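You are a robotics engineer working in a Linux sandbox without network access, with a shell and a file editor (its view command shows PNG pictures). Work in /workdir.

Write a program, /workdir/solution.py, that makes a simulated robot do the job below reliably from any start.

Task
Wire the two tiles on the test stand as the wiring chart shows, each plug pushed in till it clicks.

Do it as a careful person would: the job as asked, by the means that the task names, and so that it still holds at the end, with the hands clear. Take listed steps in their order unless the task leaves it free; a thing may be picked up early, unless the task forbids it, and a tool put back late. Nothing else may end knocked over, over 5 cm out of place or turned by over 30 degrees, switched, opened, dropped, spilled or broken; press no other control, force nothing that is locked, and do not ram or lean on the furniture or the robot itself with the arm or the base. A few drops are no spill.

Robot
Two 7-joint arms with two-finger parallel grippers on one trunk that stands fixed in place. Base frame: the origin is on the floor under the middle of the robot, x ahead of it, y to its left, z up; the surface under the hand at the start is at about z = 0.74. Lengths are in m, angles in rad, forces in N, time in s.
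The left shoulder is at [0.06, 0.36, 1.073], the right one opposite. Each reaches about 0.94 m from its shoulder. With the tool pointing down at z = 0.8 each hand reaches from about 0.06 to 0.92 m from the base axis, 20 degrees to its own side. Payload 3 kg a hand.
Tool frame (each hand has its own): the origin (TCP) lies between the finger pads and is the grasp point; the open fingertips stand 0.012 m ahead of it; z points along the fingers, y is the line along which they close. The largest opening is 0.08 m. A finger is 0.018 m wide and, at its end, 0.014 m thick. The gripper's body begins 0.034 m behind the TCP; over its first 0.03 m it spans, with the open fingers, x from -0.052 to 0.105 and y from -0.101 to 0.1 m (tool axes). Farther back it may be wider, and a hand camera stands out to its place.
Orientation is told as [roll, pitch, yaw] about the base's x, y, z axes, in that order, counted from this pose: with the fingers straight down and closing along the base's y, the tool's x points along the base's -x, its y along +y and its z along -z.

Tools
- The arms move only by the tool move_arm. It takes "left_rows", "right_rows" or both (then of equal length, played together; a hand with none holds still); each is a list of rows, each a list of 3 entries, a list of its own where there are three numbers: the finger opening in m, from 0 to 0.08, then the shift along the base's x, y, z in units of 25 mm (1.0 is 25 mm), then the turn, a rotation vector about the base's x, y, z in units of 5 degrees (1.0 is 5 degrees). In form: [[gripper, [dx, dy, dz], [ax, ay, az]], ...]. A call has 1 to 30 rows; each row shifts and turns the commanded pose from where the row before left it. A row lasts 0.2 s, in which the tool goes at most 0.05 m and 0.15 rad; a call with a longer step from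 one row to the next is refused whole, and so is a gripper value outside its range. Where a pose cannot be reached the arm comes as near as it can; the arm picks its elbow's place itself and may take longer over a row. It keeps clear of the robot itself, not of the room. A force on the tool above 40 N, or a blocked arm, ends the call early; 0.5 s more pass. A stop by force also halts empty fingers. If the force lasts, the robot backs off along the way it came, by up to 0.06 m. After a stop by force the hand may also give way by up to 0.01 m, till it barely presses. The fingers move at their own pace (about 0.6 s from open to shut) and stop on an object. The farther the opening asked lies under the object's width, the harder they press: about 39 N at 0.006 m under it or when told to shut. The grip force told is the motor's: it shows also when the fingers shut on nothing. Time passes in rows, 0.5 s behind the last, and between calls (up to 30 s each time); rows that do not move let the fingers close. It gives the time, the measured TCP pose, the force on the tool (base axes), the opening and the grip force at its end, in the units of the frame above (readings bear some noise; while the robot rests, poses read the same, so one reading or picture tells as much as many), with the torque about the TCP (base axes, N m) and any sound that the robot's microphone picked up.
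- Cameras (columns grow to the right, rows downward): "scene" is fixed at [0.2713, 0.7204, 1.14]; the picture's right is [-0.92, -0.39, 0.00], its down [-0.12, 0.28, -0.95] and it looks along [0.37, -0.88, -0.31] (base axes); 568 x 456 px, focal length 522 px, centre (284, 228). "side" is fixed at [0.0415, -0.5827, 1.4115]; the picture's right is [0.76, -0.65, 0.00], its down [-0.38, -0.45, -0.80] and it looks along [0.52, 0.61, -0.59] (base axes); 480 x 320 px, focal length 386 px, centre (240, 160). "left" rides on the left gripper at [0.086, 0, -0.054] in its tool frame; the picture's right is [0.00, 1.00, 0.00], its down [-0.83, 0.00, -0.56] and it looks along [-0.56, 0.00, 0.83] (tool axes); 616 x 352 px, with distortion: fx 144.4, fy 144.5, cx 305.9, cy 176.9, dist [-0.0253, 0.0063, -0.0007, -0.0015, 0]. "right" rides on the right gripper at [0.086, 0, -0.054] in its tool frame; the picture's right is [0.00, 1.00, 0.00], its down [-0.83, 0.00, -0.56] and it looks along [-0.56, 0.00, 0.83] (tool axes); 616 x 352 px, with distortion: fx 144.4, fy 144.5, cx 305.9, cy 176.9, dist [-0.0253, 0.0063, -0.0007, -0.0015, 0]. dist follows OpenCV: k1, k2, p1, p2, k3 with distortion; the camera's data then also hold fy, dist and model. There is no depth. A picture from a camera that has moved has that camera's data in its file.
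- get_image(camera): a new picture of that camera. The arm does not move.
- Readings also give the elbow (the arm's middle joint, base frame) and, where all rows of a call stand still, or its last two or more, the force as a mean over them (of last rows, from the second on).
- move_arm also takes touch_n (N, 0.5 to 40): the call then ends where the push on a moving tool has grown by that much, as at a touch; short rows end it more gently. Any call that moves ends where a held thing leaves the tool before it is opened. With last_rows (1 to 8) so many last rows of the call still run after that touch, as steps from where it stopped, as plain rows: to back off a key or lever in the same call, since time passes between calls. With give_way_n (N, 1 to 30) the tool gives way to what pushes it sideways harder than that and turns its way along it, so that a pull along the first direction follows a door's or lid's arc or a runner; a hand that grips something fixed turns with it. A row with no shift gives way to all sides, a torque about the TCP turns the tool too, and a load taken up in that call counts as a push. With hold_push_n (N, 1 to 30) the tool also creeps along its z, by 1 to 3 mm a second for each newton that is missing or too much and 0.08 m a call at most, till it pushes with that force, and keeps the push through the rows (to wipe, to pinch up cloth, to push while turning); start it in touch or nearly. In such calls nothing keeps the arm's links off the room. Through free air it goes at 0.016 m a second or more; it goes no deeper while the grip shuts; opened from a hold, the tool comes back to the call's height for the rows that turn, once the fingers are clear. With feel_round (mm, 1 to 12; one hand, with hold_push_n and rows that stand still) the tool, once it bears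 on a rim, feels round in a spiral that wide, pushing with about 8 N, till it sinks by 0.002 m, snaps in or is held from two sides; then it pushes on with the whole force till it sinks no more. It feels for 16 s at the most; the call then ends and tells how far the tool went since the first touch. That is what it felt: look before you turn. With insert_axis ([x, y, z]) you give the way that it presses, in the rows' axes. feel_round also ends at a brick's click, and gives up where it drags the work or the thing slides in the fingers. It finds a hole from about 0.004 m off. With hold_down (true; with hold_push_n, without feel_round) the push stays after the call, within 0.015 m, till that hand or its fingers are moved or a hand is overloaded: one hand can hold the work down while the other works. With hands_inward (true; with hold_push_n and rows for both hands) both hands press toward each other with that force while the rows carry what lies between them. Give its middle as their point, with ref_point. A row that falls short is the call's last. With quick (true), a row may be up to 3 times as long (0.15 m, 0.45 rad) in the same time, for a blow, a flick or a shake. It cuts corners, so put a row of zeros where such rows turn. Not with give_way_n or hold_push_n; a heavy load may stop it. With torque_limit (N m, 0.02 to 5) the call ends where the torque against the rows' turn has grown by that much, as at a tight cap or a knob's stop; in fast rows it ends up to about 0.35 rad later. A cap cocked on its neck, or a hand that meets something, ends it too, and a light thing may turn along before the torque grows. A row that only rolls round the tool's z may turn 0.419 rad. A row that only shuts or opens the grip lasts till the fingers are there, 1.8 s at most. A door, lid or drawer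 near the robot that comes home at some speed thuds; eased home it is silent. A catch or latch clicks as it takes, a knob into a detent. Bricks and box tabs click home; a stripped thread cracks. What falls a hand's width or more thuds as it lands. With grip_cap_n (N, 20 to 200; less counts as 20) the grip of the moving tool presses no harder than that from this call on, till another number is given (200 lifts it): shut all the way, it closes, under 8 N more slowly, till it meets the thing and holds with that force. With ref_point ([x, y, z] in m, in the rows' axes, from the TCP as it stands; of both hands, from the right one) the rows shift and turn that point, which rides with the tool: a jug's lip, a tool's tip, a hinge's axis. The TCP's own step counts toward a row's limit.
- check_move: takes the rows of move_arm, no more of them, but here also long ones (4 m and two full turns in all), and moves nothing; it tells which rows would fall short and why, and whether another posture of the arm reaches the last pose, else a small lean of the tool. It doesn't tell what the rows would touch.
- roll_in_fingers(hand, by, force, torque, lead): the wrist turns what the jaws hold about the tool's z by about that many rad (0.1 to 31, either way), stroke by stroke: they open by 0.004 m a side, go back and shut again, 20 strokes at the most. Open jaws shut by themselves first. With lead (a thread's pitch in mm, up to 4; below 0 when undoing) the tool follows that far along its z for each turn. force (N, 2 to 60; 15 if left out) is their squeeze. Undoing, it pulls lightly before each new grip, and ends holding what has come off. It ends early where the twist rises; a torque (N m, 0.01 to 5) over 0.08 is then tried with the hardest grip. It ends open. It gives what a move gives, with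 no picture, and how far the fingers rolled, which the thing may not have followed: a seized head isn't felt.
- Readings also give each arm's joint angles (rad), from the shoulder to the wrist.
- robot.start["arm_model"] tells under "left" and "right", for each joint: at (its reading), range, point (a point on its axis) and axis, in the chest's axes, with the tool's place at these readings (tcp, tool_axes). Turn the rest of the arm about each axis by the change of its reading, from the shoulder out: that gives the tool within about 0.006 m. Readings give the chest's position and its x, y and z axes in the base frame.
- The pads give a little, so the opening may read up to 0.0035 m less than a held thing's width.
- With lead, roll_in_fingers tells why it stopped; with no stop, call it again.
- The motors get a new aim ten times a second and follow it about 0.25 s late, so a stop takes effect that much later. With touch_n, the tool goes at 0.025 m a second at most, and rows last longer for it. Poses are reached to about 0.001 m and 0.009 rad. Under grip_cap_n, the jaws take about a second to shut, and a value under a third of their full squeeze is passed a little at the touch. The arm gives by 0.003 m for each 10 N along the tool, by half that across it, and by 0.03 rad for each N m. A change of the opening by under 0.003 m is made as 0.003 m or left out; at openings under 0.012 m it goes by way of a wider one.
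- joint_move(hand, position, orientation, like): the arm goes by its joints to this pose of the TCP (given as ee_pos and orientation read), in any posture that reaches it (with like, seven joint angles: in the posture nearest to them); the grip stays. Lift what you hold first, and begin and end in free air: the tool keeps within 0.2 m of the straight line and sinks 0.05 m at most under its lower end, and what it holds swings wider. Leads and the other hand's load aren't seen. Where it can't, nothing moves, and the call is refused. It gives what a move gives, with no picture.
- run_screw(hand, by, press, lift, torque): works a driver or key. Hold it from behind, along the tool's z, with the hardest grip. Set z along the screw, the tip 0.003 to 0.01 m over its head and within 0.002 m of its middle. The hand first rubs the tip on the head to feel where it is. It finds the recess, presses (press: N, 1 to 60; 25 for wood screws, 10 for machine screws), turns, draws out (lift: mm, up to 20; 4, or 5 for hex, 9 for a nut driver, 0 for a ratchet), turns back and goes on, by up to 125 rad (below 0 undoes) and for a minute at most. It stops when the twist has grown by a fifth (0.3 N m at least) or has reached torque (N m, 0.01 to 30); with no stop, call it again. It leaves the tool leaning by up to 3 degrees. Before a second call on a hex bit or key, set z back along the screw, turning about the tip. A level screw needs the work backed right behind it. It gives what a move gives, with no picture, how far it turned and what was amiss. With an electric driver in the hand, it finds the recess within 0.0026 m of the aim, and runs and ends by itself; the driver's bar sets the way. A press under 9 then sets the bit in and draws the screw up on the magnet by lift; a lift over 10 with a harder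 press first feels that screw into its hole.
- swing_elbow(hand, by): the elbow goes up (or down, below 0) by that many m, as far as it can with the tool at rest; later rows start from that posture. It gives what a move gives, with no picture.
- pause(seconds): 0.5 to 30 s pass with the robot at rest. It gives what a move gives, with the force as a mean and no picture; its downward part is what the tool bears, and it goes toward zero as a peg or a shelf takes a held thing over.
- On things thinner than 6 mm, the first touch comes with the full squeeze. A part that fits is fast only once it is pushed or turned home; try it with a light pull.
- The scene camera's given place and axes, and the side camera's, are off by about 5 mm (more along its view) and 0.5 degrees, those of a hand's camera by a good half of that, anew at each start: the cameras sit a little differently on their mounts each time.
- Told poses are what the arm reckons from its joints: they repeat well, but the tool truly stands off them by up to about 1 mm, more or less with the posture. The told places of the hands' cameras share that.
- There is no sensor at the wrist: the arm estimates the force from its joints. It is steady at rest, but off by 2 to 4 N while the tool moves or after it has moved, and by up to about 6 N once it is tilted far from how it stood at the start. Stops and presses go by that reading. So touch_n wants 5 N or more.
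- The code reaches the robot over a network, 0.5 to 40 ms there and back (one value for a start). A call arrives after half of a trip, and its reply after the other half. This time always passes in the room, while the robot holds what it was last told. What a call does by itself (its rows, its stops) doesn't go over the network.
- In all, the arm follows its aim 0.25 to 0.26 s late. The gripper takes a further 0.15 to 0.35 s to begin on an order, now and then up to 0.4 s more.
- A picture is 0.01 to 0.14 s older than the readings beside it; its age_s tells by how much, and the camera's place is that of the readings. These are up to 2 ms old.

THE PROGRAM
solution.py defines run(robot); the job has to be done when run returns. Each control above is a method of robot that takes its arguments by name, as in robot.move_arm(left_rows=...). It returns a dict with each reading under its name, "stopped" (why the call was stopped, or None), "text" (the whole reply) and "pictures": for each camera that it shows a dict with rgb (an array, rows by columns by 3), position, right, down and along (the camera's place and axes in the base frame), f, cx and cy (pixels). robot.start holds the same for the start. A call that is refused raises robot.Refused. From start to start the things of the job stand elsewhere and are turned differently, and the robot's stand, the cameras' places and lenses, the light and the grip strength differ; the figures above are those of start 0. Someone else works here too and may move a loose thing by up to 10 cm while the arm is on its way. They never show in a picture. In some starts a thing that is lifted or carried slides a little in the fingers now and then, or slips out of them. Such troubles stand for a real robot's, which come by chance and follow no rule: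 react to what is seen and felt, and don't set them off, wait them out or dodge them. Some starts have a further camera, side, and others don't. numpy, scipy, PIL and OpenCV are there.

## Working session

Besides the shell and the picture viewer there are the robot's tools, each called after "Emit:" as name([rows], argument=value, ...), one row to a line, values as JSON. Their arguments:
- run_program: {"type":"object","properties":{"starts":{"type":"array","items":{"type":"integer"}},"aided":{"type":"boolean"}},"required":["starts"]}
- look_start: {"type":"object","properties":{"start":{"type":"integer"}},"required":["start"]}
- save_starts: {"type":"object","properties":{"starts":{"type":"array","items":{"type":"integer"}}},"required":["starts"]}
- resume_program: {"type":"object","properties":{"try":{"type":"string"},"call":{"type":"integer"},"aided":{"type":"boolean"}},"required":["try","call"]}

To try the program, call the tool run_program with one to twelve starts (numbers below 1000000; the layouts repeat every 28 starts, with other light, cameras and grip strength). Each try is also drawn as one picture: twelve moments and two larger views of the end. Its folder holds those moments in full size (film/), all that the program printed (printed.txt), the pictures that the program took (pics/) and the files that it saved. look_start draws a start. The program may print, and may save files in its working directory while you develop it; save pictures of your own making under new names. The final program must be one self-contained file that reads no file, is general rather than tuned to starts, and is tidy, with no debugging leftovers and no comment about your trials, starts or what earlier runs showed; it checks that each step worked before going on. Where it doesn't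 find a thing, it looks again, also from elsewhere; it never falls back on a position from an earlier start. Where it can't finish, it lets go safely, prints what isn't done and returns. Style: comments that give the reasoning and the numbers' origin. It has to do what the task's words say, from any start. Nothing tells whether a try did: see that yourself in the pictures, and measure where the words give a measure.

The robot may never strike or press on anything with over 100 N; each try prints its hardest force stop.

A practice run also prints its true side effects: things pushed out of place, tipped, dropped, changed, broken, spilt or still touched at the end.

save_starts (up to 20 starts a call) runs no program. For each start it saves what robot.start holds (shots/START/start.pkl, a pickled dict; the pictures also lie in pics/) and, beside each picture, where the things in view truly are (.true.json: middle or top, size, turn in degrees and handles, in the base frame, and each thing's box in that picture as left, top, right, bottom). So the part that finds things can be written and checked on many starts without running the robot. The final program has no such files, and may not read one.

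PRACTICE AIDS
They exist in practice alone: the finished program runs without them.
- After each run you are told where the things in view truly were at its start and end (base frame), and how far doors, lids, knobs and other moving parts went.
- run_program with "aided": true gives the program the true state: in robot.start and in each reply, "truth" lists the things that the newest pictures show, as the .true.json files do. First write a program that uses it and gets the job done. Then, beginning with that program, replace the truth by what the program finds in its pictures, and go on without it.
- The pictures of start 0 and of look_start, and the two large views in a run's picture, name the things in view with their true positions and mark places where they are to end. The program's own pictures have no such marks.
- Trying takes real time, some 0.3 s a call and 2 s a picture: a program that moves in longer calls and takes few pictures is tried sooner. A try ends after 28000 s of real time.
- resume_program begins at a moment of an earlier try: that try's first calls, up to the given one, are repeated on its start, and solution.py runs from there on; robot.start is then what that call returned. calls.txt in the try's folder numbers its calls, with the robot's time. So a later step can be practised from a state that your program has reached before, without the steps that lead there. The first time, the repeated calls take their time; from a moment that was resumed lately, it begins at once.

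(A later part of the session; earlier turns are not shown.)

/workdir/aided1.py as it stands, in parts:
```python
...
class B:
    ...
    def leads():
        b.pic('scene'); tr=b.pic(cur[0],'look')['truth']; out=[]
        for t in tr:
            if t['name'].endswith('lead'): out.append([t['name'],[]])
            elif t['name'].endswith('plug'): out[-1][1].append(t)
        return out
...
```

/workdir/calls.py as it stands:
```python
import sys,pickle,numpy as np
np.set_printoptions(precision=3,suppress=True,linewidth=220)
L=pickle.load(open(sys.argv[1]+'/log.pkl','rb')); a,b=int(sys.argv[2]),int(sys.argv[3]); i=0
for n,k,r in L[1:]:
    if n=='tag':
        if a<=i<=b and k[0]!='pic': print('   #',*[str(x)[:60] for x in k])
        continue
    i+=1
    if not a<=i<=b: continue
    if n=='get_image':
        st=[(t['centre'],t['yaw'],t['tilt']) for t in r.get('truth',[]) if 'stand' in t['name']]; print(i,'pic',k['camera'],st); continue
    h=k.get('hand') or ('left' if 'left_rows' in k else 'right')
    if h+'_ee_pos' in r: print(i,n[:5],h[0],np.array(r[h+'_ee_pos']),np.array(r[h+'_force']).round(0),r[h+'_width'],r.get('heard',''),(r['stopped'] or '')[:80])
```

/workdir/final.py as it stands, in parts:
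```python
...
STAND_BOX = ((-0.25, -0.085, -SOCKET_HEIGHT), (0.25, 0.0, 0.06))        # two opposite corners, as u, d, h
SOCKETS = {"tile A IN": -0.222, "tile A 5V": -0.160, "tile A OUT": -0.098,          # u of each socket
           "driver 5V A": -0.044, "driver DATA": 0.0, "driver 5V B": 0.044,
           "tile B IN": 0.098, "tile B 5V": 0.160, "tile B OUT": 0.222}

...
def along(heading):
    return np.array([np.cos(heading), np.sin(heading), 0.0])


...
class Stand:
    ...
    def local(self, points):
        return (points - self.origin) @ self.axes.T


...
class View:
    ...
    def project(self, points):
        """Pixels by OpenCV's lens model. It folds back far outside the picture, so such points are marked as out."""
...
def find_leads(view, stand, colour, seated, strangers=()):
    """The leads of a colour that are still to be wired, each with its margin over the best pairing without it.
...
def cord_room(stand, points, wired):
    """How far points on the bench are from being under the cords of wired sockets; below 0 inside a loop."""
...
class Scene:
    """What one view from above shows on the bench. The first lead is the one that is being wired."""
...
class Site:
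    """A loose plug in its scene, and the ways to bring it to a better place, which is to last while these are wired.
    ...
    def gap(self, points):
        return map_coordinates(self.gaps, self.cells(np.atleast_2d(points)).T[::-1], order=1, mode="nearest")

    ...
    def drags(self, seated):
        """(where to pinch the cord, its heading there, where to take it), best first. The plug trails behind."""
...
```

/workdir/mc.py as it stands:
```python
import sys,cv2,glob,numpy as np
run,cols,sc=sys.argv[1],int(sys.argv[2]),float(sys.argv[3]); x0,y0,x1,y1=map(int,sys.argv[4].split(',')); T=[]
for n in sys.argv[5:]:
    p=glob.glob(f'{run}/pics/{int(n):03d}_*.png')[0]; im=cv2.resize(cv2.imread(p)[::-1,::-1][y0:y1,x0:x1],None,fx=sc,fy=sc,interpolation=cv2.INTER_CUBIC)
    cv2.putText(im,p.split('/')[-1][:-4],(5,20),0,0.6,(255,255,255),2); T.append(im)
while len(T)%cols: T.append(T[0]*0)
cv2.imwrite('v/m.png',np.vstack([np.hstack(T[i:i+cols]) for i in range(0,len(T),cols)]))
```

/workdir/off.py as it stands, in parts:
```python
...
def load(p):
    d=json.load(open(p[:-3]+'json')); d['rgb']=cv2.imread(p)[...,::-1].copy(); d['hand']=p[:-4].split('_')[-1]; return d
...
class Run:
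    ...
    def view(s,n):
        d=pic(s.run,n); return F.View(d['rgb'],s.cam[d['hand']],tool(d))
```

```bash
cd /workdir; cp final.py solution.py; python3 calls.py runs/024_start39 58 200
```

```text
58 move_ l [0.577 0.015 0.758] [-4. -2.  5.] 0.0152  
59 move_ l [0.693 0.038 0.86 ] [-2. -1.  1.] 0.0152  
60 move_ l [0.693 0.038 0.86 ] [-2. -0.  0.] 0.0152  
61 pic left [([0.786, 0.014, 0.801], -87.0, 0)]
62 move_ l [0.694 0.011 0.862] [-1. -0.  1.] 0.0152  
63 joint r [ 0.748 -0.243  0.978] [ 0.  0. -1.] 0.0802  
64 move_ r [ 0.767 -0.207  0.883] [-0. -0. -0.] 0.0  
65 move_ r [ 0.767 -0.207  0.883] [-0. -0. -0.] 0.0  
66 move_ r [ 0.766 -0.207  0.879] [0. 1. 0.] 0.0  
67 move_ r [ 0.767 -0.207  0.877] [-2.  0.  6.] 0.0  
68 move_ r [ 0.767 -0.207  0.877] [-5.  0. 14.] 0.0  
69 move_ r [ 0.767 -0.207  0.877] [-7.  0. 18.] 0.0  
70 move_ r [ 0.767 -0.207  0.877] [-8.  0. 21.] 0.0  
   # push_home left [0.743 0.013 0.802] 0.046910891099397854 [0.709 0.01  0.813] (15, 30)
71 move_ l [0.709 0.01  0.813] [-2.  0.  2.] 0.0152  
72 move_ l [0.709 0.01  0.813] [-2.  0.  2.] 0.0152  
73 move_ l [0.714 0.01  0.813] [-0.  0.  0.] 0.0152  
74 move_ l [0.716 0.01  0.813] [-11.   2.   2.] 0.0152  
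75 move_ l [0.716 0.01  0.813] [-16.   2.   3.] 0.0152  
76 move_ l [0.716 0.011 0.813] [-22.   3.   4.] 0.0152  
77 move_ l [0.716 0.011 0.813] [-8.  2.  1.] 0.0152  
78 move_ l [0.708 0.009 0.813] [-1. -0.  1.] 0.0152  
   # push_home= False
79 move_ r [ 0.767 -0.207  0.957] [ 0. -0. -1.] 0.0  
80 move_ l [ 0.694 -0.015  0.862] [-2.  1. -1.] 0.0152  
81 move_ l [ 0.694 -0.014  0.863] [-1.  0.  1.] 0.0152  
82 pic left [([0.786, 0.014, 0.801], -87.0, 0)]
83 move_ l [0.692 0.01  0.862] [-2. -0.  0.] 0.0152  
84 joint r [ 0.749 -0.242  0.978] [ 0.  0. -0.] 0.0  
85 move_ r [ 0.767 -0.207  0.883] [ 1. -0.  0.] 0.0  
86 move_ r [ 0.767 -0.207  0.883] [ 0. -0.  0.] 0.0  
87 move_ r [ 0.767 -0.207  0.878] [-0. -0.  1.] 0.0  
88 move_ r [ 0.767 -0.207  0.877] [-2.  0.  8.] 0.0  
89 move_ r [ 0.767 -0.207  0.877] [-4.  0. 15.] 0.0  
90 move_ r [ 0.767 -0.207  0.877] [-6. -0. 20.] 0.0  
   # push_home left [0.744 0.013 0.802] 0.046082872023136066 [0.71  0.01  0.813] (22, 36)
91 move_ l [0.71  0.011 0.813] [-1. -1.  0.] 0.0152  
92 move_ l [0.71  0.01  0.812] [-2. -1. -0.] 0.0152  
93 move_ l [0.715 0.01  0.813] [-4.  0.  3.] 0.0152  
94 move_ l [0.716 0.01  0.813] [-14.   4.   5.] 0.0152  
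95 move_ l [0.716 0.01  0.813] [-20.   4.   7.] 0.0152  
96 move_ l [0.716 0.01  0.813] [-26.   6.   8.] 0.0152  
97 move_ l [0.716 0.01  0.813] [-6.  2.  4.] 0.0152  
98 move_ l [0.707 0.01  0.811] [-1.  1.  0.] 0.0152  
   # push_home= False
99 move_ r [ 0.767 -0.208  0.959] [ 1.  0. -1.] 0.0  
100 move_ l [0.692 0.036 0.862] [-1.  0.  1.] 0.0152  
101 move_ l [0.692 0.036 0.862] [-1.  0.  1.] 0.0152  
102 pic left [([0.786, 0.014, 0.801], -87.0, 0)]
103 move_ l [0.692 0.01  0.863] [-0.  1.  1.] 0.0152  
104 joint r [ 0.748 -0.243  0.978] [-1.  0. -0.] 0.0  
105 move_ r [ 0.767 -0.207  0.884] [ 0.  1. -1.] 0.0  
106 move_ r [ 0.766 -0.207  0.883] [ 0.  0. -1.] 0.0  
107 move_ r [ 0.766 -0.207  0.879] [ 0. -1. -0.] 0.0  
108 move_ r [ 0.766 -0.207  0.877] [-1. -1.  6.] 0.0  
109 move_ r [ 0.766 -0.207  0.877] [-4. -1. 15.] 0.0  
110 move_ r [ 0.766 -0.207  0.877] [-5. -1. 18.] 0.0  
111 move_ r [ 0.766 -0.207  0.877] [-6. -1. 20.] 0.0  
   # push_home left [0.744 0.013 0.802] 0.04636360025291598 [0.71  0.01  0.815] (22, 36)
112 move_ l [0.71  0.01  0.814] [-2. -1.  1.] 0.0152  
113 move_ l [0.709 0.01  0.815] [-1. -0.  1.] 0.0152  
114 move_ l [0.714 0.01  0.815] [-2. -0. -1.] 0.0152  
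115 move_ l [0.716 0.011 0.813] [-7.  1. -2.] 0.0152  
116 move_ l [0.716 0.011 0.813] [-12.   2.  -0.] 0.0152  
117 move_ l [0.716 0.011 0.814] [-20.   5.   3.] 0.0152  
118 move_ l [0.716 0.011 0.814] [-25.   5.   4.] 0.0152  
119 move_ l [0.718 0.011 0.814] [-1.  1. -4.] 0.0152  
120 move_ l [0.706 0.01  0.818] [-0.  0. -1.] 0.0152  
   # push_home= False
121 move_ r [ 0.766 -0.207  0.958] [ 0. -0. -0.] 0.0  
122 move_ l [ 0.695 -0.015  0.862] [-0.  1.  0.] 0.0152  
123 move_ l [ 0.694 -0.015  0.862] [-0.  0.  0.] 0.0152  
124 pic left [([0.786, 0.014, 0.801], -87.0, 0)]
125 move_ l [0.693 0.01  0.862] [-1.  0. -0.] 0.0152  
126 joint r [ 0.749 -0.242  0.978] [ 1.  1. -1.] 0.0  
127 move_ r [ 0.767 -0.208  0.884] [ 1. -0.  1.] 0.0  
128 move_ r [ 0.766 -0.207  0.883] [-0.  0. -0.] 0.0  
129 move_ r [ 0.766 -0.208  0.878] [ 0. -0. -0.] 0.0  
130 move_ r [ 0.767 -0.208  0.877] [-2.  1.  6.] 0.0  
131 move_ r [ 0.767 -0.208  0.877] [-6.  1. 14.] 0.0  
132 move_ r [ 0.767 -0.208  0.877] [-7.  1. 18.] 0.0  
133 move_ r [ 0.767 -0.208  0.877] [-8.  0. 21.] 0.0  
   # push_home left [0.744 0.013 0.802] 0.04644157049372795 [0.71  0.01  0.811] (22, 36)
134 move_ l [0.711 0.01  0.811] [-1.  0.  0.] 0.0152  
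135 move_ l [0.71 0.01 0.81] [-1. -0.  1.] 0.0152  
136 move_ l [0.714 0.01  0.811] [-2.  0.  1.] 0.0152  
137 move_ l [0.716 0.011 0.812] [-11.   1.   5.] 0.0152  
138 move_ l [0.718 0.011 0.812] [-8.  2.  2.] 0.0152  
139 move_ l [0.719 0.011 0.812] [-13.   4.   4.] 0.0152  
140 move_ l [0.72  0.011 0.811] [-17.   4.   5.] 0.0152  
141 move_ l [0.72  0.011 0.811] [-24.   4.   6.] 0.0152  
142 move_ l [0.721 0.011 0.812] [-29.   7.   9.] 0.0152  
143 move_ l [0.721 0.011 0.811] [-33.   7.   9.] 0.0152  
144 move_ l [0.721 0.011 0.812] [-8.  3.  4.] 0.0152  stopped in row 2 (left hand): the force on the tool passed its limit at 40 N (th
145 move_ l [0.707 0.011 0.81 ] [-0.  0. -0.] 0.0152  
   # push_home= False
146 move_ r [ 0.767 -0.208  0.968] [-1. -0.  0.] 0.0  
147 move_ l [0.692 0.035 0.862] [-2. -0.  0.] 0.0152  
148 move_ l [0.692 0.035 0.862] [-2. -0.  0.] 0.0152  
149 pic left [([0.786, 0.014, 0.801], -87.0, 0)]
150 move_ l [0.693 0.011 0.863] [0. 0. 1.] 0.0152  
151 joint r [ 0.748 -0.243  0.978] [ 1.  1. -1.] 0.0  
152 move_ r [ 0.767 -0.207  0.883] [ 0. -1. -0.] 0.0  
153 move_ r [ 0.767 -0.207  0.883] [ 0. -0.  0.] 0.0  
154 move_ r [ 0.767 -0.207  0.878] [-0.  0.  1.] 0.0  
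155 move_ r [ 0.767 -0.207  0.877] [-2.  1.  8.] 0.0  
156 move_ r [ 0.767 -0.207  0.877] [-5.  1. 14.] 0.0  
157 move_ r [ 0.767 -0.207  0.877] [-7.  1. 19.] 0.0  
158 move_ r [ 0.767 -0.207  0.877] [-8.  1. 21.] 0.0  
   # push_home left [0.743 0.013 0.802] 0.046093185641859095 [0.71  0.008 0.813] (22, 36)
159 move_ l [0.71  0.008 0.812] [-1.  0.  1.] 0.0152  
160 move_ l [0.71  0.007 0.812] [-0. -1. -0.] 0.0152  
161 move_ l [0.714 0.008 0.812] [-6. -1.  1.] 0.0152  
162 move_ l [0.714 0.008 0.812] [-16.   2.   3.] 0.0152  
163 move_ l [0.714 0.008 0.812] [-24.   4.   4.] 0.0152  
164 move_ l [0.714 0.008 0.812] [-5.  1.  0.] 0.0152  
165 move_ l [0.707 0.008 0.813] [-0.  0.  0.] 0.0152  
   # push_home= False
166 move_ r [ 0.767 -0.208  0.957] [ 0.  0. -1.] 0.0  
167 move_ l [ 0.695 -0.014  0.862] [-2. -0. -0.] 0.0152  
168 move_ l [ 0.695 -0.014  0.862] [-2. -0. -0.] 0.0152  
169 pic left [([0.786, 0.014, 0.801], -87.0, 0)]
170 move_ l [0.693 0.01  0.862] [-1.  0.  0.] 0.0152  
171 joint r [ 0.749 -0.242  0.977] [ 0. -0.  0.] 0.0  
172 move_ r [ 0.767 -0.208  0.884] [-1.  1. -2.] 0.0  
173 move_ r [ 0.767 -0.208  0.884] [-1.  1. -1.] 0.0  
174 move_ r [ 0.767 -0.209  0.879] [-1. -0.  1.] 0.0  
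175 move_ r [ 0.767 -0.209  0.877] [-3. -1.  7.] 0.0  
176 move_ r [ 0.767 -0.209  0.877] [-4. -0. 13.] 0.0  
177 move_ r [ 0.767 -0.209  0.877] [-6. -0. 18.] 0.0  
178 move_ r [ 0.767 -0.209  0.877] [-6. -0. 20.] 0.0  
   # push_home left [0.744 0.013 0.802] 0.04602410335319047 [0.71  0.013 0.812] (22, 36)
179 move_ l [0.71  0.013 0.812] [-2. -0.  1.] 0.0152  
180 move_ l [0.711 0.012 0.813] [-1. -1.  2.] 0.0152  
181 move_ l [0.714 0.013 0.812] [-6.  1.  1.] 0.0152  
182 move_ l [0.714 0.012 0.812] [-20.   2.   4.] 0.0152  
183 move_ l [0.714 0.012 0.812] [-27.   5.   6.] 0.0152  
184 move_ l [0.715 0.012 0.812] [-1. -3.  1.] 0.0152  
185 move_ l [0.707 0.013 0.812] [-2.  0.  1.] 0.0152  
   # push_home= False
186 move_ r [ 0.767 -0.208  0.959] [ 0. -1. -1.] 0.0  
187 move_ l [0.692 0.035 0.862] [-2.  1.  0.] 0.0152  
188 move_ l [0.693 0.011 0.862] [-1.  1.  1.] 0.0152  
189 joint r [ 0.47 -0.42  1.1 ] [-0.  1.  0.] 0.0  
190 move_ l [0.639 0.029 0.758] [-2. -0.  2.] 0.0152  
191 move_ l [0.639 0.029 0.757] [0. 0. 0.] 0.0232  
192 move_ l [0.639 0.028 0.93 ] [-1.  1.  1.] 0.0232  
193 joint l [0.605 0.073 0.931] [1. 0. 1.] 0.0232  
194 move_ l [0.605 0.073 0.931] [1. 0. 1.] 0.0232  
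195 pic left [([0.786, 0.014, 0.801], -87.0, 0)]
   # connect driver DATA [ 0. 27.]
196 joint l [0.639 0.027 0.929] [0. 0. 1.] 0.0232  
197 move_ l [0.639 0.028 0.881] [-2. -0.  2.] 0.0281  
198 move_ l [0.639 0.028 0.881] [-2. -0.  2.] 0.0281  
199 pic left [([0.786, 0.014, 0.801], -87.0, 0)]
200 move_ l [0.639 0.029 0.805] [-1.  0.  1.] 0.0281  
```

```bash
cd /workdir; python3 - <<'E'
import pickle,numpy as np
np.set_printoptions(precision=1,suppress=True,linewidth=220)
L=[(n,k,x) for n,k,x in pickle.load(open('runs/024_start39/log.pkl','rb'))[1:] if n!='tag']
for i,(n,k,x) in enumerate(L,1):
    if 'left_ee_pos' in x: R=x
    if (54<=i<=146 or 203<=i<=235) and 'truth' in x and not 'right_rows' in k:
        p=np.array(R['left_ee_pos']); T=[t for t in x['truth'] if t['name'].endswith('plug')]
        if not T: continue
        t=min(T,key=lambda t:np.linalg.norm(np.array(t['centre'])-p))
        print(i,n[:4],p*1e3,np.degrees(R['left_orientation']),np.array(R['left_force']).round(),'plug',np.array(t['centre'])*1e3,t['yaw'],t['tilt'],t['foot_top_z'],x.get('heard',''))
E
```

```text
54 move [577.9  19.2 805.4] [ -0.4 -26.8 -29. ] [-2.  1.  1.] plug [583.  15. 747.] -117.0 90 [0.74, 0.754] 
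55 move [577.9  19.1 805.6] [ -0.4 -26.8 -29. ] [-2.  1.  1.] plug [583.  15. 747.] -117.0 90 [0.74, 0.754] 
56 get_ [577.9  19.1 805.6] [ -0.4 -26.8 -29. ] [-2.  1.  1.] plug [583.  15. 747.] -117.0 90 [0.74, 0.754] 
57 move [578.4  18.4 758. ] [ -0.3 -27.1 -25.6] [-3.  3.  7.] plug [583.  15. 747.] -117.0 90 [0.74, 0.754] 
58 move [577.1  15.3 757.9] [ -0.4 -27.6 -25.6] [-4. -2.  5.] plug [582.  13. 747.] -115.0 90 [0.74, 0.755] 
59 move [693.1  37.8 859.7] [  0.4 -26.5   2.6] [-2. -1.  1.] plug [698.  38. 849.] -86.0 89 [0.841, 0.857] 
60 move [692.9  38.1 859.7] [  0.4 -26.5   2.6] [-2. -0.  0.] plug [698.  39. 849.] -86.0 89 [0.841, 0.857] 
61 get_ [692.9  38.1 859.7] [  0.4 -26.5   2.6] [-2. -0.  0.] plug [698.  39. 849.] -86.0 89 [0.841, 0.857] 
62 move [693.7  11.1 861.7] [  0.  -27.1   2.8] [-1. -0.  1.] plug [699.  11. 851.] -86.0 90 [0.844, 0.859] 
63 join [693.3  11.  861.8] [  0.  -27.1   2.8] [-1. -0.  1.] plug [699.  11. 851.] -86.0 90 [0.844, 0.859] 
71 move [709.   10.  812.9] [ -0.1 -26.7   2.9] [-2.  0.  2.] plug [714.  10. 802.] -86.0 89 [0.795, 0.81] 
72 move [709.  10. 813.] [ -0.1 -26.6   2.9] [-2.  0.  2.] plug [714.  10. 802.] -86.0 89 [0.795, 0.81] 
73 move [713.7  10.4 813.2] [ -0.1 -26.6   2.9] [-0.  0.  0.] plug [719.  11. 803.] -86.0 89 [0.795, 0.81] 
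74 move [715.7  10.4 812.7] [ -0.1 -26.4   2.9] [-11.   2.   2.] plug [721.  11. 802.] -86.0 89 [0.795, 0.81] 
75 move [715.7  10.4 812.8] [  0.  -26.1   2.7] [-16.   2.   3.] plug [721.  11. 802.] -87.0 89 [0.795, 0.81] 
76 move [715.8  10.5 812.9] [  0.  -26.    2.6] [-22.   3.   4.] plug [721.  11. 802.] -87.0 89 [0.795, 0.81] 
77 move [715.7  10.5 812.8] [  0.  -26.2   2.6] [-8.  2.  1.] plug [721.  11. 802.] -87.0 89 [0.795, 0.81] 
78 move [707.6   9.4 813.1] [  0.1 -26.8   2.5] [-1. -0.  1.] plug [713.  10. 803.] -87.0 90 [0.795, 0.81] 
80 move [693.6 -14.6 861.6] [  0.1 -26.8   3. ] [-2.  1. -1.] plug [699. -14. 851.] -86.0 90 [0.844, 0.859] 
81 move [693.8 -13.7 862.7] [  0.  -26.8   3. ] [-1.  0.  1.] plug [699. -13. 852.] -86.0 90 [0.845, 0.86] 
82 get_ [693.8 -13.7 862.7] [  0.  -26.8   3. ] [-1.  0.  1.] plug [699. -13. 852.] -86.0 90 [0.845, 0.86] 
83 move [692.3  10.2 861.7] [  0.1 -27.3   2.4] [-2. -0.  0.] plug [698.  10. 851.] -87.0 90 [0.844, 0.859] 
84 join [692.4   9.8 861.7] [  0.2 -27.3   2.4] [-2. -1.  1.] plug [698.  10. 851.] -87.0 90 [0.844, 0.859] 
91 move [710.4  10.6 812.8] [ -0.5 -26.4   2.8] [-1. -1.  0.] plug [716.  11. 802.] -87.0 89 [0.795, 0.81] 
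92 move [709.8   9.6 812.1] [  0.1 -26.3   2.5] [-2. -1. -0.] plug [715.  10. 802.] -87.0 89 [0.794, 0.809] 
93 move [714.7  10.1 812.7] [  0.  -26.5   2.6] [-4.  0.  3.] plug [720.  11. 802.] -87.0 89 [0.795, 0.81] 
94 move [715.8  10.4 812.9] [  0.1 -26.3   2.6] [-14.   4.   5.] plug [721.  11. 802.] -87.0 89 [0.795, 0.81] 
95 move [715.8  10.4 812.9] [  0.2 -26.4   2.6] [-20.   4.   7.] plug [721.  11. 802.] -87.0 89 [0.795, 0.81] 
96 move [715.8  10.3 812.9] [  0.3 -26.3   2.6] [-26.   6.   8.] plug [721.  11. 802.] -87.0 89 [0.795, 0.81] 
97 move [715.8  10.3 812.7] [  0.2 -26.8   2.7] [-6.  2.  4.] plug [721.  11. 802.] -87.0 90 [0.795, 0.809] 
98 move [706.8  10.  811.2] [  0.1 -26.3   2.7] [-1.  1.  0.] plug [712.  10. 801.] -87.0 89 [0.793, 0.808] 
100 move [692.1  35.7 862. ] [  0.1 -26.9   2.7] [-1.  0.  1.] plug [697.  36. 852.] -87.0 90 [0.844, 0.859] 
101 move [692.2  35.7 862. ] [  0.1 -26.9   2.7] [-1.  0.  1.] plug [697.  36. 852.] -87.0 90 [0.844, 0.859] 
102 get_ [692.2  35.7 862. ] [  0.1 -26.9   2.7] [-1.  0.  1.] plug [697.  36. 852.] -87.0 90 [0.844, 0.859] 
103 move [692.4  10.2 862.7] [  0.1 -26.9   2.7] [-0.  1.  1.] plug [698.  11. 852.] -87.0 90 [0.845, 0.86] 
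104 join [692.8   9.7 862.3] [  0.1 -26.9   2.7] [-1.  1.  0.] plug [698.  10. 852.] -87.0 90 [0.845, 0.859] 
112 move [710.1  10.2 814.4] [ -0.5 -26.4   3. ] [-2. -1.  1.] plug [715.  10. 804.] -87.0 89 [0.797, 0.812] 
113 move [709.1  10.1 815.2] [ -0.1 -25.9   2.3] [-1. -0.  1.] plug [714.  10. 805.] -87.0 89 [0.797, 0.812] 
114 move [713.8  10.1 815.2] [ -0.1 -25.9   2.3] [-2. -0. -1.] plug [719.  10. 805.] -87.0 89 [0.797, 0.813] 
115 move [716.2  10.5 813.3] [  0.1 -25.5   2.3] [-7.  1. -2.] plug [721.  11. 803.] -87.0 88 [0.795, 0.811] 
116 move [716.3  10.6 813.4] [  0.2 -25.3   2.3] [-12.   2.  -0.] plug [721.  11. 803.] -87.0 88 [0.795, 0.811] 
117 move [716.3  10.5 813.5] [  0.2 -25.2   2.3] [-20.   5.   3.] plug [721.  11. 803.] -87.0 88 [0.795, 0.811] 
118 move [716.4  10.5 813.5] [  0.2 -25.    2.4] [-25.   5.   4.] plug [721.  11. 803.] -87.0 87 [0.795, 0.812] 
119 move [717.6  10.7 813.6] [  0.1 -25.6   2.4] [-1.  1. -4.] plug [723.  11. 803.] -87.0 88 [0.795, 0.811] 
120 move [705.9   9.8 817.5] [  0.2 -26.2   2.3] [-0.  0. -1.] plug [711.  10. 807.] -87.0 88 [0.798, 0.815] 
122 move [694.5 -14.7 862. ] [ -0.1 -27.2   2.8] [-0.  1.  0.] plug [700. -15. 851.] -87.0 89 [0.843, 0.859] 
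123 move [694.4 -14.8 862.1] [ -0.1 -27.2   2.8] [-0.  0.  0.] plug [699. -15. 851.] -87.0 89 [0.844, 0.859] 
124 get_ [694.4 -14.8 862.1] [ -0.1 -27.2   2.8] [-0.  0.  0.] plug [699. -15. 851.] -87.0 89 [0.844, 0.859] 
125 move [693.1  10.4 861.9] [ -0.2 -26.8   2.8] [-1.  0. -0.] plug [698.  11. 851.] -87.0 88 [0.843, 0.859] 
126 join [693.5   9.8 861.8] [ -0.1 -26.8   2.8] [-1. -0.  0.] plug [698.  10. 851.] -87.0 88 [0.843, 0.859] 
134 move [710.5  10.3 811. ] [  0.2 -27.8   2.7] [-1.  0.  0.] plug [716.  10. 800.] -87.0 89 [0.793, 0.808] 
135 move [709.7  10.3 809.9] [ -0.3 -28.5   2.9] [-1. -0.  1.] plug [715.  11. 799.] -87.0 90 [0.792, 0.806] 
136 move [713.9  10.4 810.9] [ -0.3 -28.4   2.9] [-2.  0.  1.] plug [719.  11. 800.] -87.0 90 [0.793, 0.807] 
137 move [715.5  10.7 812. ] [ -0.3 -28.4   2.8] [-11.   1.   5.] plug [721.  11. 801.] -87.0 91 [0.794, 0.809] 
138 move [718.4  10.5 811.7] [ -0.3 -28.4   2.9] [-8.  2.  2.] plug [724.  11. 801.] -87.0 92 [0.793, 0.809] 
139 move [719.   10.7 811.7] [ -0.3 -28.3   3. ] [-13.   4.   4.] plug [724.  11. 801.] -87.0 92 [0.793, 0.809] 
140 move [719.5  10.7 811.5] [ -0.3 -28.2   3. ] [-17.   4.   5.] plug [725.  11. 801.] -87.0 92 [0.793, 0.809] 
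141 move [720.   10.8 811.5] [ -0.3 -28.    3. ] [-24.   4.   6.] plug [725.  11. 801.] -87.0 92 [0.793, 0.809] 
142 move [720.8  10.9 811.6] [ -0.2 -27.9   2.7] [-29.   7.   9.] plug [726.  11. 801.] -87.0 92 [0.793, 0.809] 
143 move [721.3  11.  811.5] [ -0.1 -27.7   2.6] [-33.   7.   9.] plug [727.  11. 801.] -87.0 92 [0.793, 0.809] 
144 move [721.3  11.1 811.6] [ -0.1 -27.5   2.7] [-8.  3.  4.] plug [727.  11. 801.] -87.0 92 [0.793, 0.809] 
145 move [706.8  10.5 810.1] [  0.2 -27.9   2.7] [-0.  0. -0.] plug [712.  11. 800.] -87.0 93 [0.791, 0.808] 
203 move [639.   28.6 754.9] [ -0.3 -27.3  11. ] [-2.  0.  2.] plug [645.  29. 747.] -79.0 90 [0.74, 0.754] 
204 move [639.   28.6 754.8] [ -0.2 -27.3  11. ] [-2. -0.  2.] plug [645.  30. 747.] -79.0 90 [0.74, 0.754] 
205 move [692.3  35.4 861.9] [ -0.2 -27.1   2.9] [-2.  0.  1.] plug [698.  36. 854.] -87.0 90 [0.847, 0.861] 
206 move [692.4  35.4 861.9] [ -0.2 -27.1   2.9] [-1.  0.  1.] plug [698.  36. 854.] -87.0 90 [0.847, 0.861] 
207 get_ [692.4  35.4 861.9] [ -0.2 -27.1   2.9] [-1.  0.  1.] plug [698.  36. 854.] -87.0 90 [0.847, 0.861] 
208 move [693.7  10.9 862.5] [  0.2 -26.8   2.4] [-1. -1.  0.] plug [699.  11. 855.] -87.0 89 [0.847, 0.862] 
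209 join [693.7  11.4 862.6] [  0.2 -26.8   2.4] [0. 0. 0.] plug [699.  12. 855.] -87.0 89 [0.848, 0.862] 
217 move [708.9   9.9 809.5] [  0.1 -26.4   2.5] [-1. -0.  0.] plug [715.  10. 802.] -87.0 89 [0.794, 0.809] 
218 move [708.8  10.6 810.1] [  0. -26.   3.] [1. 1. 0.] plug [714.  11. 802.] -87.0 89 [0.795, 0.81] 
219 move [713.   11.  810.3] [  0. -26.   3.] [-2.  1.  1.] plug [718.  11. 803.] -87.0 89 [0.795, 0.81] 
220 move [716.2  10.8 810.5] [  0.  -25.9   3. ] [-6. -0.  2.] plug [722.  11. 803.] -87.0 89 [0.795, 0.81] 
221 move [717.4  10.6 810.2] [  0.  -25.8   3. ] [-11.   3.   3.] plug [723.  11. 803.] -87.0 88 [0.795, 0.81] 
222 move [719.7  11.  810.3] [  0.  -25.9   3. ] [-11.   1.   3.] plug [725.  11. 803.] -87.0 88 [0.795, 0.81] 
223 move [720.3  10.8 810.3] [  0.1 -25.8   3. ] [-15.   2.   5.] plug [726.  11. 803.] -87.0 88 [0.795, 0.81] 
224 move [720.8  10.8 810.3] [  0.1 -25.7   3. ] [-17.   3.   6.] plug [726.  11. 803.] -87.0 88 [0.795, 0.81] 
225 move [721.3  10.8 810.5] [  0.1 -25.7   3. ] [-20.   3.   6.] plug [727.  11. 803.] -87.0 88 [0.795, 0.81] 
226 move [724.7  11.  810.4] [  0.1 -25.7   3.1] [-17.   6.   4.] plug [730.  11. 803.] -87.0 88 [0.795, 0.81] snap
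227 move [725.7  11.2 810.3] [ -0.1 -26.    3. ] [ 0. -0.  1.] plug [731.  11. 802.] -87.0 89 [0.795, 0.81] 
228 move [724.9  11.3 809.7] [ -0.1 -26.    3. ] [-1. -0.  1.] plug [731.  11. 802.] -87.0 89 [0.795, 0.81] 
229 move [710.3  10.7 868.8] [ -0.1 -26.    3. ] [-1. -0.  0.] plug [731.  11. 802.] -87.0 89 [0.795, 0.81] 
231 join [710.6  10.5 869. ] [ -0.1 -26.    3. ] [-0. -0.  1.] plug [731.  11. 802.] -87.0 89 [0.795, 0.81] 
232 move [710.4  10.3 930. ] [ -0.1 -26.    3. ] [-1.  0.  1.] plug [731.  11. 802.] -87.0 89 [0.795, 0.81] 
233 join [605.8  72.8 931.6] [ 0.1 10.   2.7] [ 2.  1. -0.] plug [638.  99. 747.] -59.0 90 [0.74, 0.754] 
234 move [605.9  72.7 931.4] [ 0.2 10.1  2.8] [ 2.  0. -0.] plug [638.  99. 747.] -59.0 90 [0.74, 0.754] 
235 get_ [605.9  72.7 931.4] [ 0.2 10.1  2.8] [ 2.  0. -0.] plug [638.  99. 747.] -59.0 90 [0.74, 0.754] 
```

```bash
cd /workdir; ls runs/023_start55/pics | grep png | tr '\n' ' '; echo; python3 calls.py runs/024_start55 195 300 | grep -v "move_ r\|joint r" | cut -c1-150
```

```text
000_left.png 000_right.png 000_scene.png 000_side.png 004_left.png 009_left.png 012_left.png 016_left.png 019_left.png 023_left.png 026_left.png 033_right.png 037_right.png 040_right.png 043_right.png 047_right.png 050_right.png 056_left.png 061_left.png 065_left.png 071_left.png 102_left.png 107_left.png 111_left.png 117_left.png 150_left.png 155_right.png 160_right.png 163_right.png 169_right.png 199_left.png 203_left.png 206_left.png 213_left.png 242_left.png 252_left.png 262_left.png 272_left.png 275_left.png 287_left.png 290_left.png 294_left.png 297_left.png 309_left.png 314_left.png 317_left.png 322_left.png 350_left.png 354_left.png 357_left.png 363_left.png 390_right.png 394_right.png 397_right.png 403_right.png 429_right.png 433_right.png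 436_right.png 442_right.png 470_left.png 474_right.png 
195 move_ l [0.72  0.167 0.812] [ 0. -0.  0.] 0.0152  
196 move_ l [0.723 0.167 0.811] [-4. -0.  0.] 0.0152  
197 move_ l [0.725 0.167 0.811] [-5.  1. -0.] 0.0152  
198 move_ l [0.726 0.167 0.811] [-8.  1.  0.] 0.0152  
199 move_ l [0.727 0.166 0.811] [-12.   1.   1.] 0.0152  
200 move_ l [0.728 0.167 0.811] [-16.   2.   2.] 0.0152  
201 move_ l [0.73  0.166 0.811] [-14.   1.   1.] 0.0152 snap 
202 move_ l [0.731 0.167 0.811] [-3. -0. -2.] 0.0152  
   # push_home= True
203 move_ l [0.731 0.167 0.812] [-1.  0. -0.] 0.0261  
204 move_ l [0.715 0.167 0.872] [ 1.  1. -2.] 0.0261  
207 move_ l [0.716 0.167 0.93 ] [ 0.  2. -1.] 0.0261  
208 joint l [0.614 0.254 0.932] [ 2.  0. -1.] 0.0261  
209 move_ l [0.614 0.253 0.932] [ 2.  0. -1.] 0.0261  
210 pic left [([0.792, 0.069, 0.801], -90.0, 0)]
   # carry red [-0.131  0.095 -0.055] 101
   # carry= False
   # rake red [-0.131  0.095 -0.055] 101
   # rake= False
   # drag red [-0.131  0.095 -0.055] 101
211 joint l [0.592 0.062 0.93 ] [0. 0. 1.] 0.0261  
212 move_ l [0.592 0.059 0.821] [1. 1. 2.] 0.023  
213 move_ l [0.592 0.06  0.756] [0. 2. 5.] 0.023  stopped in row 2 (left hand): the force on the tool changed by as much as was as
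214 move_ l [0.593 0.061 0.756] [3. 3. 4.] 0.0  
215 move_ l [0.593 0.06  0.756] [1. 2. 4.] 0.0082  
216 move_ l [0.592 0.06  0.929] [ 0.  0. -0.] 0.0082  
217 joint l [0.614 0.252 0.932] [1. 1. 0.] 0.0082  
218 move_ l [0.614 0.253 0.933] [1. 1. 0.] 0.0082  
219 pic left [([0.792, 0.069, 0.801], -90.0, 0)]
   # carry red [-0.13   0.084 -0.055] 88
   # carry= False
   # rake red [-0.13   0.084 -0.055] 88
   # rake= False
   # drag red [-0.13   0.084 -0.055] 88
220 joint l [0.583 0.068 0.93 ] [0. 1. 0.] 0.0082  
221 move_ l [0.584 0.069 0.82 ] [2. 0. 0.] 0.0242  
222 move_ l [0.583 0.069 0.753] [1. 1. 0.] 0.0242  
223 move_ l [0.583 0.07  0.752] [1. 1. 0.] 0.0027  
224 move_ l [ 0.491 -0.121  0.755] [1. 2. 1.] 0.0027  
225 move_ l [ 0.491 -0.121  0.755] [1. 1. 1.] 0.0156  
226 move_ l [ 0.491 -0.121  0.755] [1. 2. 1.] 0.0238  
227 move_ l [ 0.49  -0.121  0.93 ] [1. 1. 1.] 0.0238  
   # drag= True
228 joint l [0.614 0.254 0.932] [1. 1. 1.] 0.0238  
229 move_ l [0.613 0.253 0.932] [2. 1. 1.] 0.0238  
230 pic left [([0.792, 0.069, 0.801], -90.0, 0)]
231 joint l [0.613 0.383 0.932] [1. 1. 0.] 0.0238  
232 move_ l [0.613 0.383 0.932] [1. 1. 0.] 0.0238  
233 pic left []
234 joint l [0.524 0.253 0.933] [ 2.  2. -1.] 0.0238  
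235 move_ l [0.524 0.253 0.933] [ 2.  2. -1.] 0.0238  
236 pic left [([0.792, 0.069, 0.801], -90.0, 0)]
237 joint l [0.615 0.124 0.932] [-0.  1.  0.] 0.0238  
238 move_ l [0.615 0.123 0.932] [-1.  0.  0.] 0.0238  
239 pic left [([0.792, 0.069, 0.801], -90.0, 0)]
   # connect driver 5V A [ 0. 27.]
240 joint l [0.506 0.025 0.93 ] [1. 1. 0.] 0.0238  
241 move_ l [0.506 0.025 0.88 ] [ 0.  1. -0.] 0.0265  
242 move_ l [0.506 0.025 0.88 ] [ 0.  0. -0.] 0.0265  
243 pic left [([0.792, 0.069, 0.801], -90.0, 0)]
244 move_ l [0.506 0.026 0.806] [2. 0. 0.] 0.0265  
245 move_ l [0.505 0.026 0.805] [2. 0. 0.] 0.0265  
246 pic left [([0.792, 0.069, 0.801], -90.0, 0)]
247 move_ l [0.506 0.026 0.756] [ 2.  1. -0.] 0.0265  
248 move_ l [0.507 0.025 0.756] [ 2.  1. -0.] 0.0125  
249 move_ l [0.699 0.088 0.862] [ 1.  1. -1.] 0.0125  
250 move_ l [0.699 0.089 0.862] [ 1.  1. -1.] 0.0125  
251 pic left [([0.792, 0.069, 0.801], -90.0, 0)]
252 move_ l [0.7   0.114 0.862] [-0.  2. -1.] 0.0125  
   # push_home left [0.749 0.07  0.802] 0.00280226644239948 [0.716 0.112 0.811] (15, 30)
261 move_ l [0.716 0.113 0.81 ] [1. 1. 1.] 0.0125  
262 move_ l [0.716 0.112 0.811] [2. 1. 1.] 0.0125  
263 move_ l [0.721 0.112 0.812] [1. 0. 1.] 0.0125  
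264 move_ l [0.724 0.113 0.811] [-3.  3. -0.] 0.0125  
265 move_ l [0.725 0.113 0.811] [-6.  4.  0.] 0.0125  
266 move_ l [0.726 0.113 0.811] [-9.  4.  0.] 0.0125  
267 move_ l [0.727 0.113 0.811] [-12.   5.   1.] 0.0125  
268 move_ l [0.729 0.112 0.811] [-13.   5.   1.] 0.0125  
269 move_ l [0.731 0.113 0.811] [-13.   5.   1.] 0.0125 snap 
270 move_ l [0.731 0.113 0.811] [-2.  3. -1.] 0.0125  
   # push_home= True
271 move_ l [0.732 0.112 0.811] [ 1.  1. -0.] 0.0265  
272 move_ l [0.718 0.111 0.871] [ 2.  1. -0.] 0.0265  
275 move_ l [0.717 0.111 0.929] [ 0.  2. -1.] 0.0265  
276 joint l [0.614 0.253 0.932] [1. 2. 1.] 0.0265  
277 move_ l [0.614 0.253 0.931] [1. 2. 1.] 0.0265  
278 pic left [([0.792, 0.069, 0.801], -90.0, 0)]
279 joint l [0.614 0.383 0.931] [ 2. -0. -0.] 0.0265  
280 move_ l [0.614 0.383 0.931] [ 2. -1. -0.] 0.0265  
281 pic left []
282 joint l [0.523 0.252 0.932] [1. 0. 0.] 0.0265  
283 move_ l [0.524 0.252 0.932] [ 1. -0.  0.] 0.0265  
284 pic left [([0.792, 0.069, 0.801], -90.0, 0)]
285 joint l [0.615 0.123 0.931] [1. 1. 0.] 0.0265  
286 move_ l [0.614 0.123 0.931] [1. 0. 0.] 0.0265  
287 pic left [([0.792, 0.069, 0.801], -90.0, 0)]
   # connect tile A 5V [ 0. 27.]
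288 joint l [0.598 0.025 0.93 ] [ 1.  0. -0.] 0.0265  
289 move_ l [0.598 0.026 0.88 ] [0. 1. 2.] 0.0265  
290 move_ l [0.598 0.026 0.88 ] [0. 2. 1.] 0.0265  
291 pic left [([0.792, 0.069, 0.801], -90.0, 0)]
292 move_ l [0.599 0.025 0.805] [ 2.  1. -0.] 0.0265  
293 move_ l [0.599 0.025 0.805] [ 2.  1. -0.] 0.0265  
294 pic left [([0.792, 0.069, 0.801], -90.0, 0)]
295 move_ l [0.6   0.025 0.756] [ 2. -1. -0.] 0.0265  
296 move_ l [0.6   0.025 0.756] [ 2. -1. -0.] 0.0125  
297 move_ l [0.698 0.204 0.861] [ 1.  2. -1.] 0.0125  
298 move_ l [0.698 0.204 0.861] [ 1.  2. -1.] 0.0125  
299 pic left [([0.792, 0.069, 0.801], -90.0, 0)]
300 move_ l [0.699 0.231 0.862] [1. 2. 0.] 0.0125  
```

```bash
cd /workdir; python3 mc.py runs/023_start55 3 1.7 200,100,510,340 56 102 150 199 242 252 262 272 294 309 350 470
```

```text
(no output)
```

View /workdir/v/m.png

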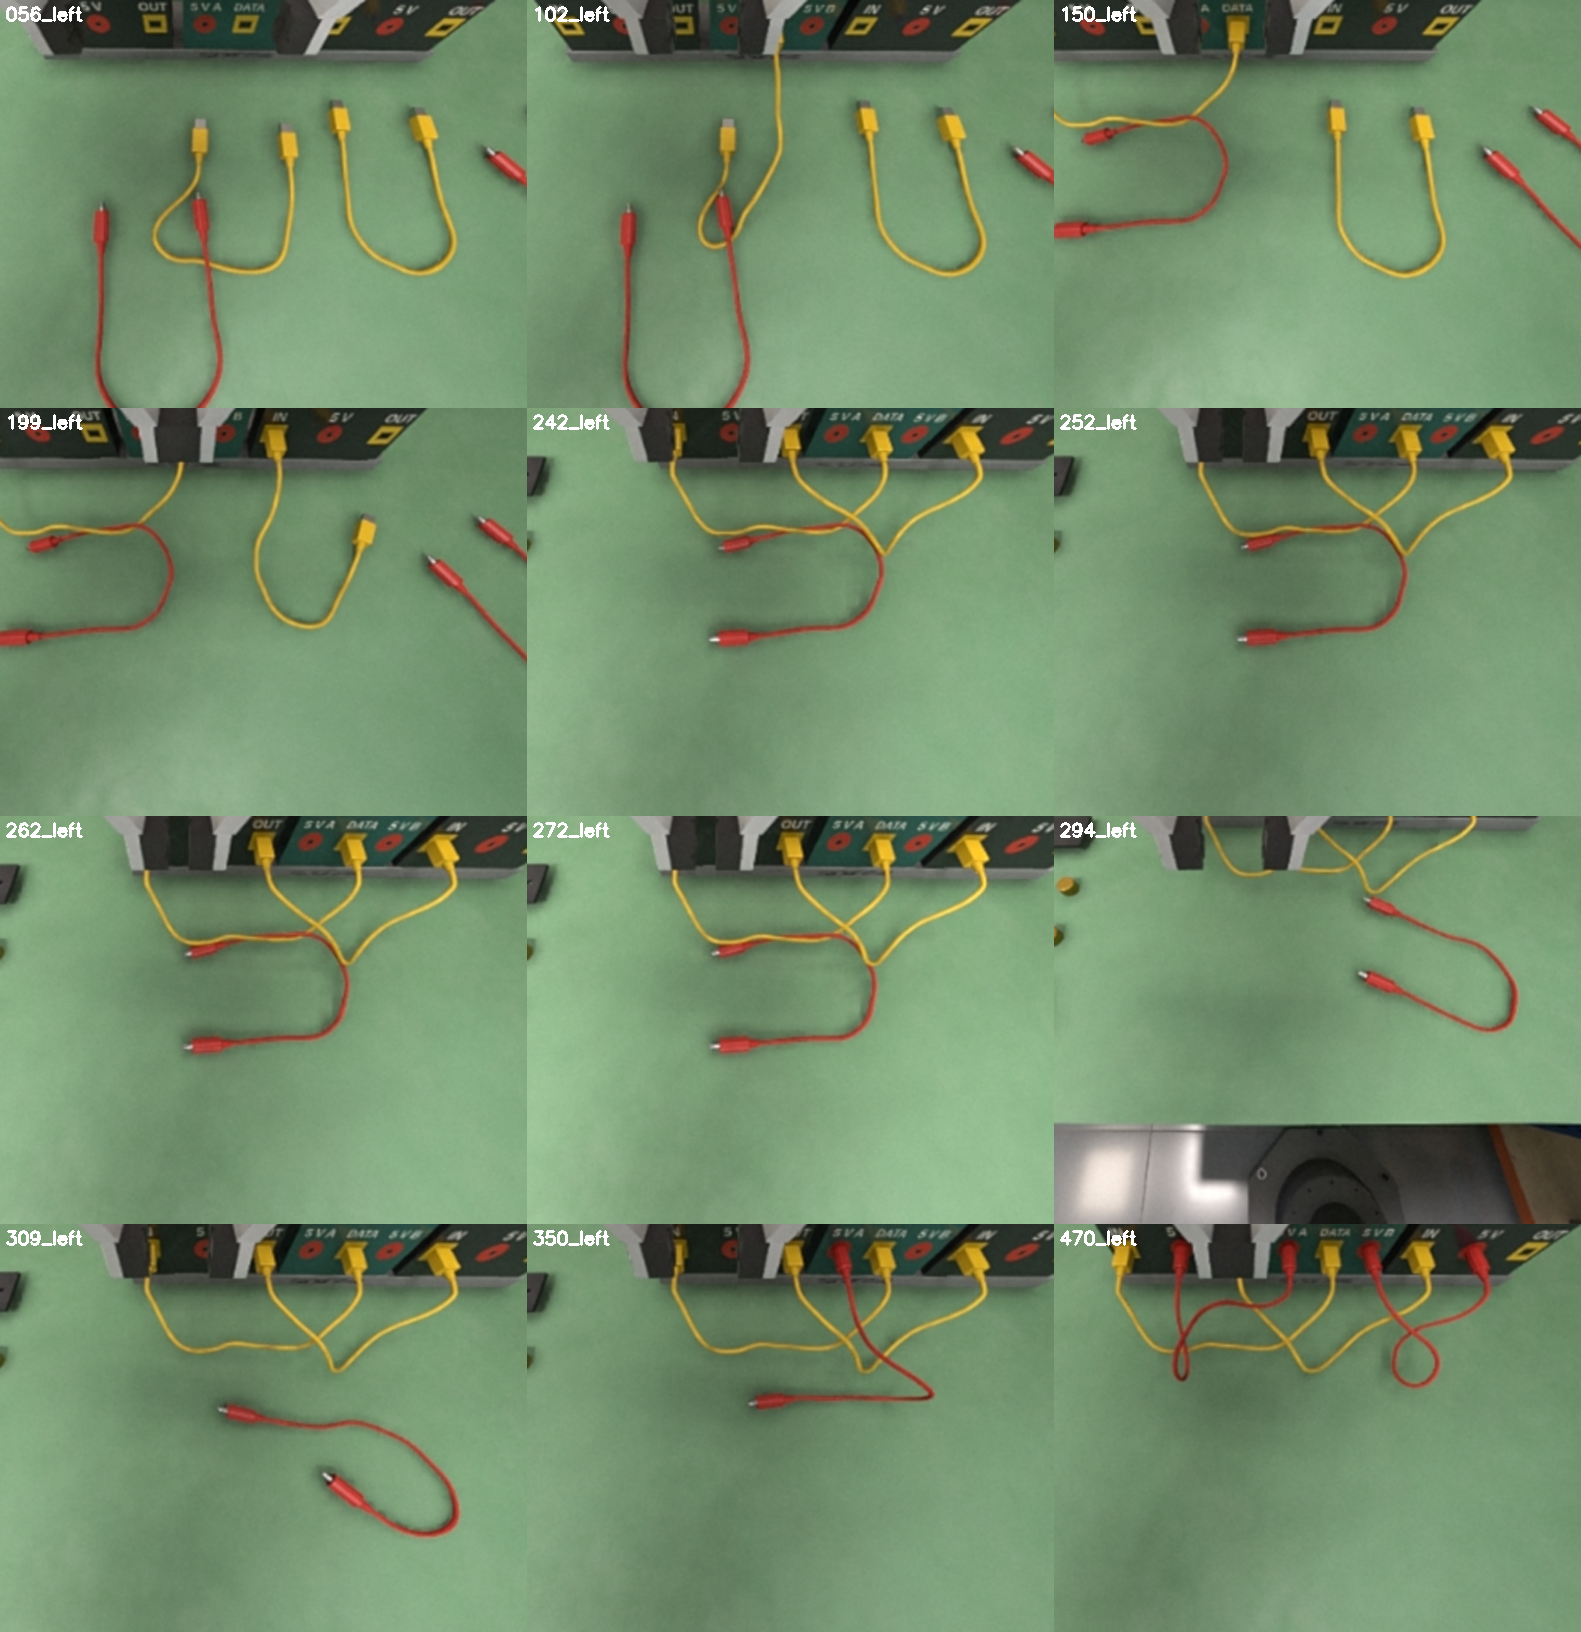

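```bash
cd /workdir; cat > d3.py <<'E'
from off import *
R=Run('runs/023_start55'); st=R.stand['left']; print(st.origin,st.heading)
seated={"tile A IN","driver DATA","tile A OUT","tile B IN"}; T=[]
for n in (242,252,262):
    v=R.view(n); leads=F.find_leads(v,st,'red',seated); lead=leads[0]
    plug=min(lead.ends,key=lambda p:st.local(p.centre)[1])
    site=F.Site(F.Scene(v,st,leads),lead,plug,seated,'tile A 5V'); im=cv2.resize(v.rgb.clip(0,255).astype(np.uint8)[...,::-1],None,fx=5,fy=5,interpolation=cv2.INTER_CUBIC)
    for i,(p,h,g) in enumerate(site.drags(seated)[:6]):
        print(n,i,p,st.local(p),round(np.degrees(h)),'gap',site.gap(p),'room',F.cord_room(st,p,seated).round(3),g)
        c=v.project(p)*5+2; cv2.putText(im,str(i),tuple(c.astype(int)),0,0.6,(255,0,0),2)
        if i==0:
            for s in(1,-1):
                q=[p+F.along(h)*a+F.along(h+np.pi/2)*b*s for a,b in((-.009,.012),(.009,.012),(.009,.026),(-.009,.026))]
                cv2.polylines(im,[(v.project(np.array(q))*5+2).astype(np.int32)],True,(0,0,0),2)
    T.append(im[450:1150,700:1400][::-1,::-1])
cv2.imwrite('v/m.png',np.hstack(T[:2]))
E
OMP_NUM_THREADS=1 python3 d3.py; awk '$1>205 && $1<262{printf "%s:%s %s; ", $1,$2,substr($4,1,1)}' runs/023_start55/calls.txt; python3 calls.py runs/022_start39 0 0 2>/dev/null
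```

```text
[0.75  0.07  0.802] 0.0017769586484020826
242 0 [0.611 0.065 0.742] [ 0.005  0.139 -0.06 ] -20 gap [0.024] room 0.012 [ 0.491 -0.03   0.747]
242 1 [0.621 0.063 0.742] [ 0.007  0.13  -0.06 ] -8 gap [0.014] room 0.002 [ 0.491 -0.01   0.747]
242 2 [0.631 0.063 0.742] [ 0.008  0.12  -0.06 ] 3 gap [0.009] room -0.008 [ 0.491 -0.     0.747]
242 3 [0.641 0.064 0.742] [ 0.006  0.11  -0.06 ] 13 gap [0.01] room -0.018 [0.491 0.02  0.747]
242 4 [0.655 0.179 0.742] [-0.109  0.095 -0.06 ] 105 gap [0.008] room -0.021 [0.56  0.34  0.747]
242 5 [0.665 0.13  0.742] [-0.06   0.085 -0.06 ] 97 gap [0.008] room -0.022 [0.52  0.12  0.747]
252 0 [0.609 0.072 0.742] [-0.002  0.142 -0.06 ] -17 gap [0.025] room 0.014 [ 0.491 -0.03   0.747]
252 1 [0.619 0.07  0.742] [-0.     0.132 -0.06 ] -2 gap [0.015] room 0.004 [ 0.491 -0.01   0.747]
252 2 [0.629 0.071 0.742] [-0.001  0.122 -0.06 ] 10 gap [0.008] room -0.006 [ 0.491 -0.     0.747]
252 3 [0.638 0.074 0.742] [-0.004  0.112 -0.06 ] 18 gap [0.007] room -0.015 [0.491 0.02  0.747]
252 4 [0.657 0.189 0.742] [-0.119  0.094 -0.06 ] 102 gap [0.008] room -0.022 [0.56  0.33  0.747]
252 5 [0.667 0.13  0.742] [-0.06   0.083 -0.06 ] 90 gap [0.009] room -0.024 [0.51  0.13  0.747]
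262 0 [0.604 0.077 0.742] [-0.007  0.147 -0.06 ] -17 gap [0.029] room 0.019 [ 0.491 -0.03   0.747]
262 1 [0.613 0.075 0.742] [-0.005  0.137 -0.06 ] -4 gap [0.018] room 0.01 [ 0.491 -0.01   0.747]
262 2 [0.623 0.076 0.742] [-0.005  0.127 -0.06 ] 2 gap [0.01] room -0.0 [0.491 0.01  0.747]
262 3 [0.633 0.076 0.742] [-0.006  0.117 -0.06 ] 7 gap [0.008] room -0.01 [0.491 0.02  0.747]
262 4 [0.643 0.078 0.742] [-0.008  0.107 -0.06 ] 20 gap [0.013] room -0.02 [0.491 0.04  0.747]
262 5 [0.667 0.128 0.742] [-0.058  0.084 -0.06 ] 89 gap [0.008] room -0.023 [0.51  0.29  0.747]
206:294.1 j; 207:295.1 m; 208:297.0 j; 209:298.5 m; 210:298.5 g; 211:301.6 j; 212:306.6 m; 213:309.9 m; 214:311.1 m; 215:312.2 m; 216:313.8 m; 217:315.0 j; 218:315.7 m; 219:315.7 g; 220:318.7 j; 221:323.7 m; 222:327.1 m; 223:328.3 m; 224:329.4 m; 225:331.0 m; 226:332.2 j; 227:332.9 m; 228:333.0 g; 229:336.7 j; 230:341.6 m; 231:345.1 m; 232:346.2 m; 233:347.3 m; 234:348.9 m; 235:350.6 j; 236:351.3 m; 237:351.4 g; 238:354.1 j; 239:354.8 m; 240:354.9 g; 241:357.9 j; 242:362.8 m; 243:366.1 m; 244:367.2 m; 245:374.6 m; 246:375.8 m; 247:376.7 m; 248:378.4 m; 249:380.1 j; 250:380.9 m; 251:380.9 g; 252:384.6 j; 253:385.4 m; 254:385.4 g; 255:388.9 j; 256:389.7 m; 257:389.7 g; 258:392.9 j; 259:393.6 m; 260:393.7 g; 261:397.8 j; 
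```

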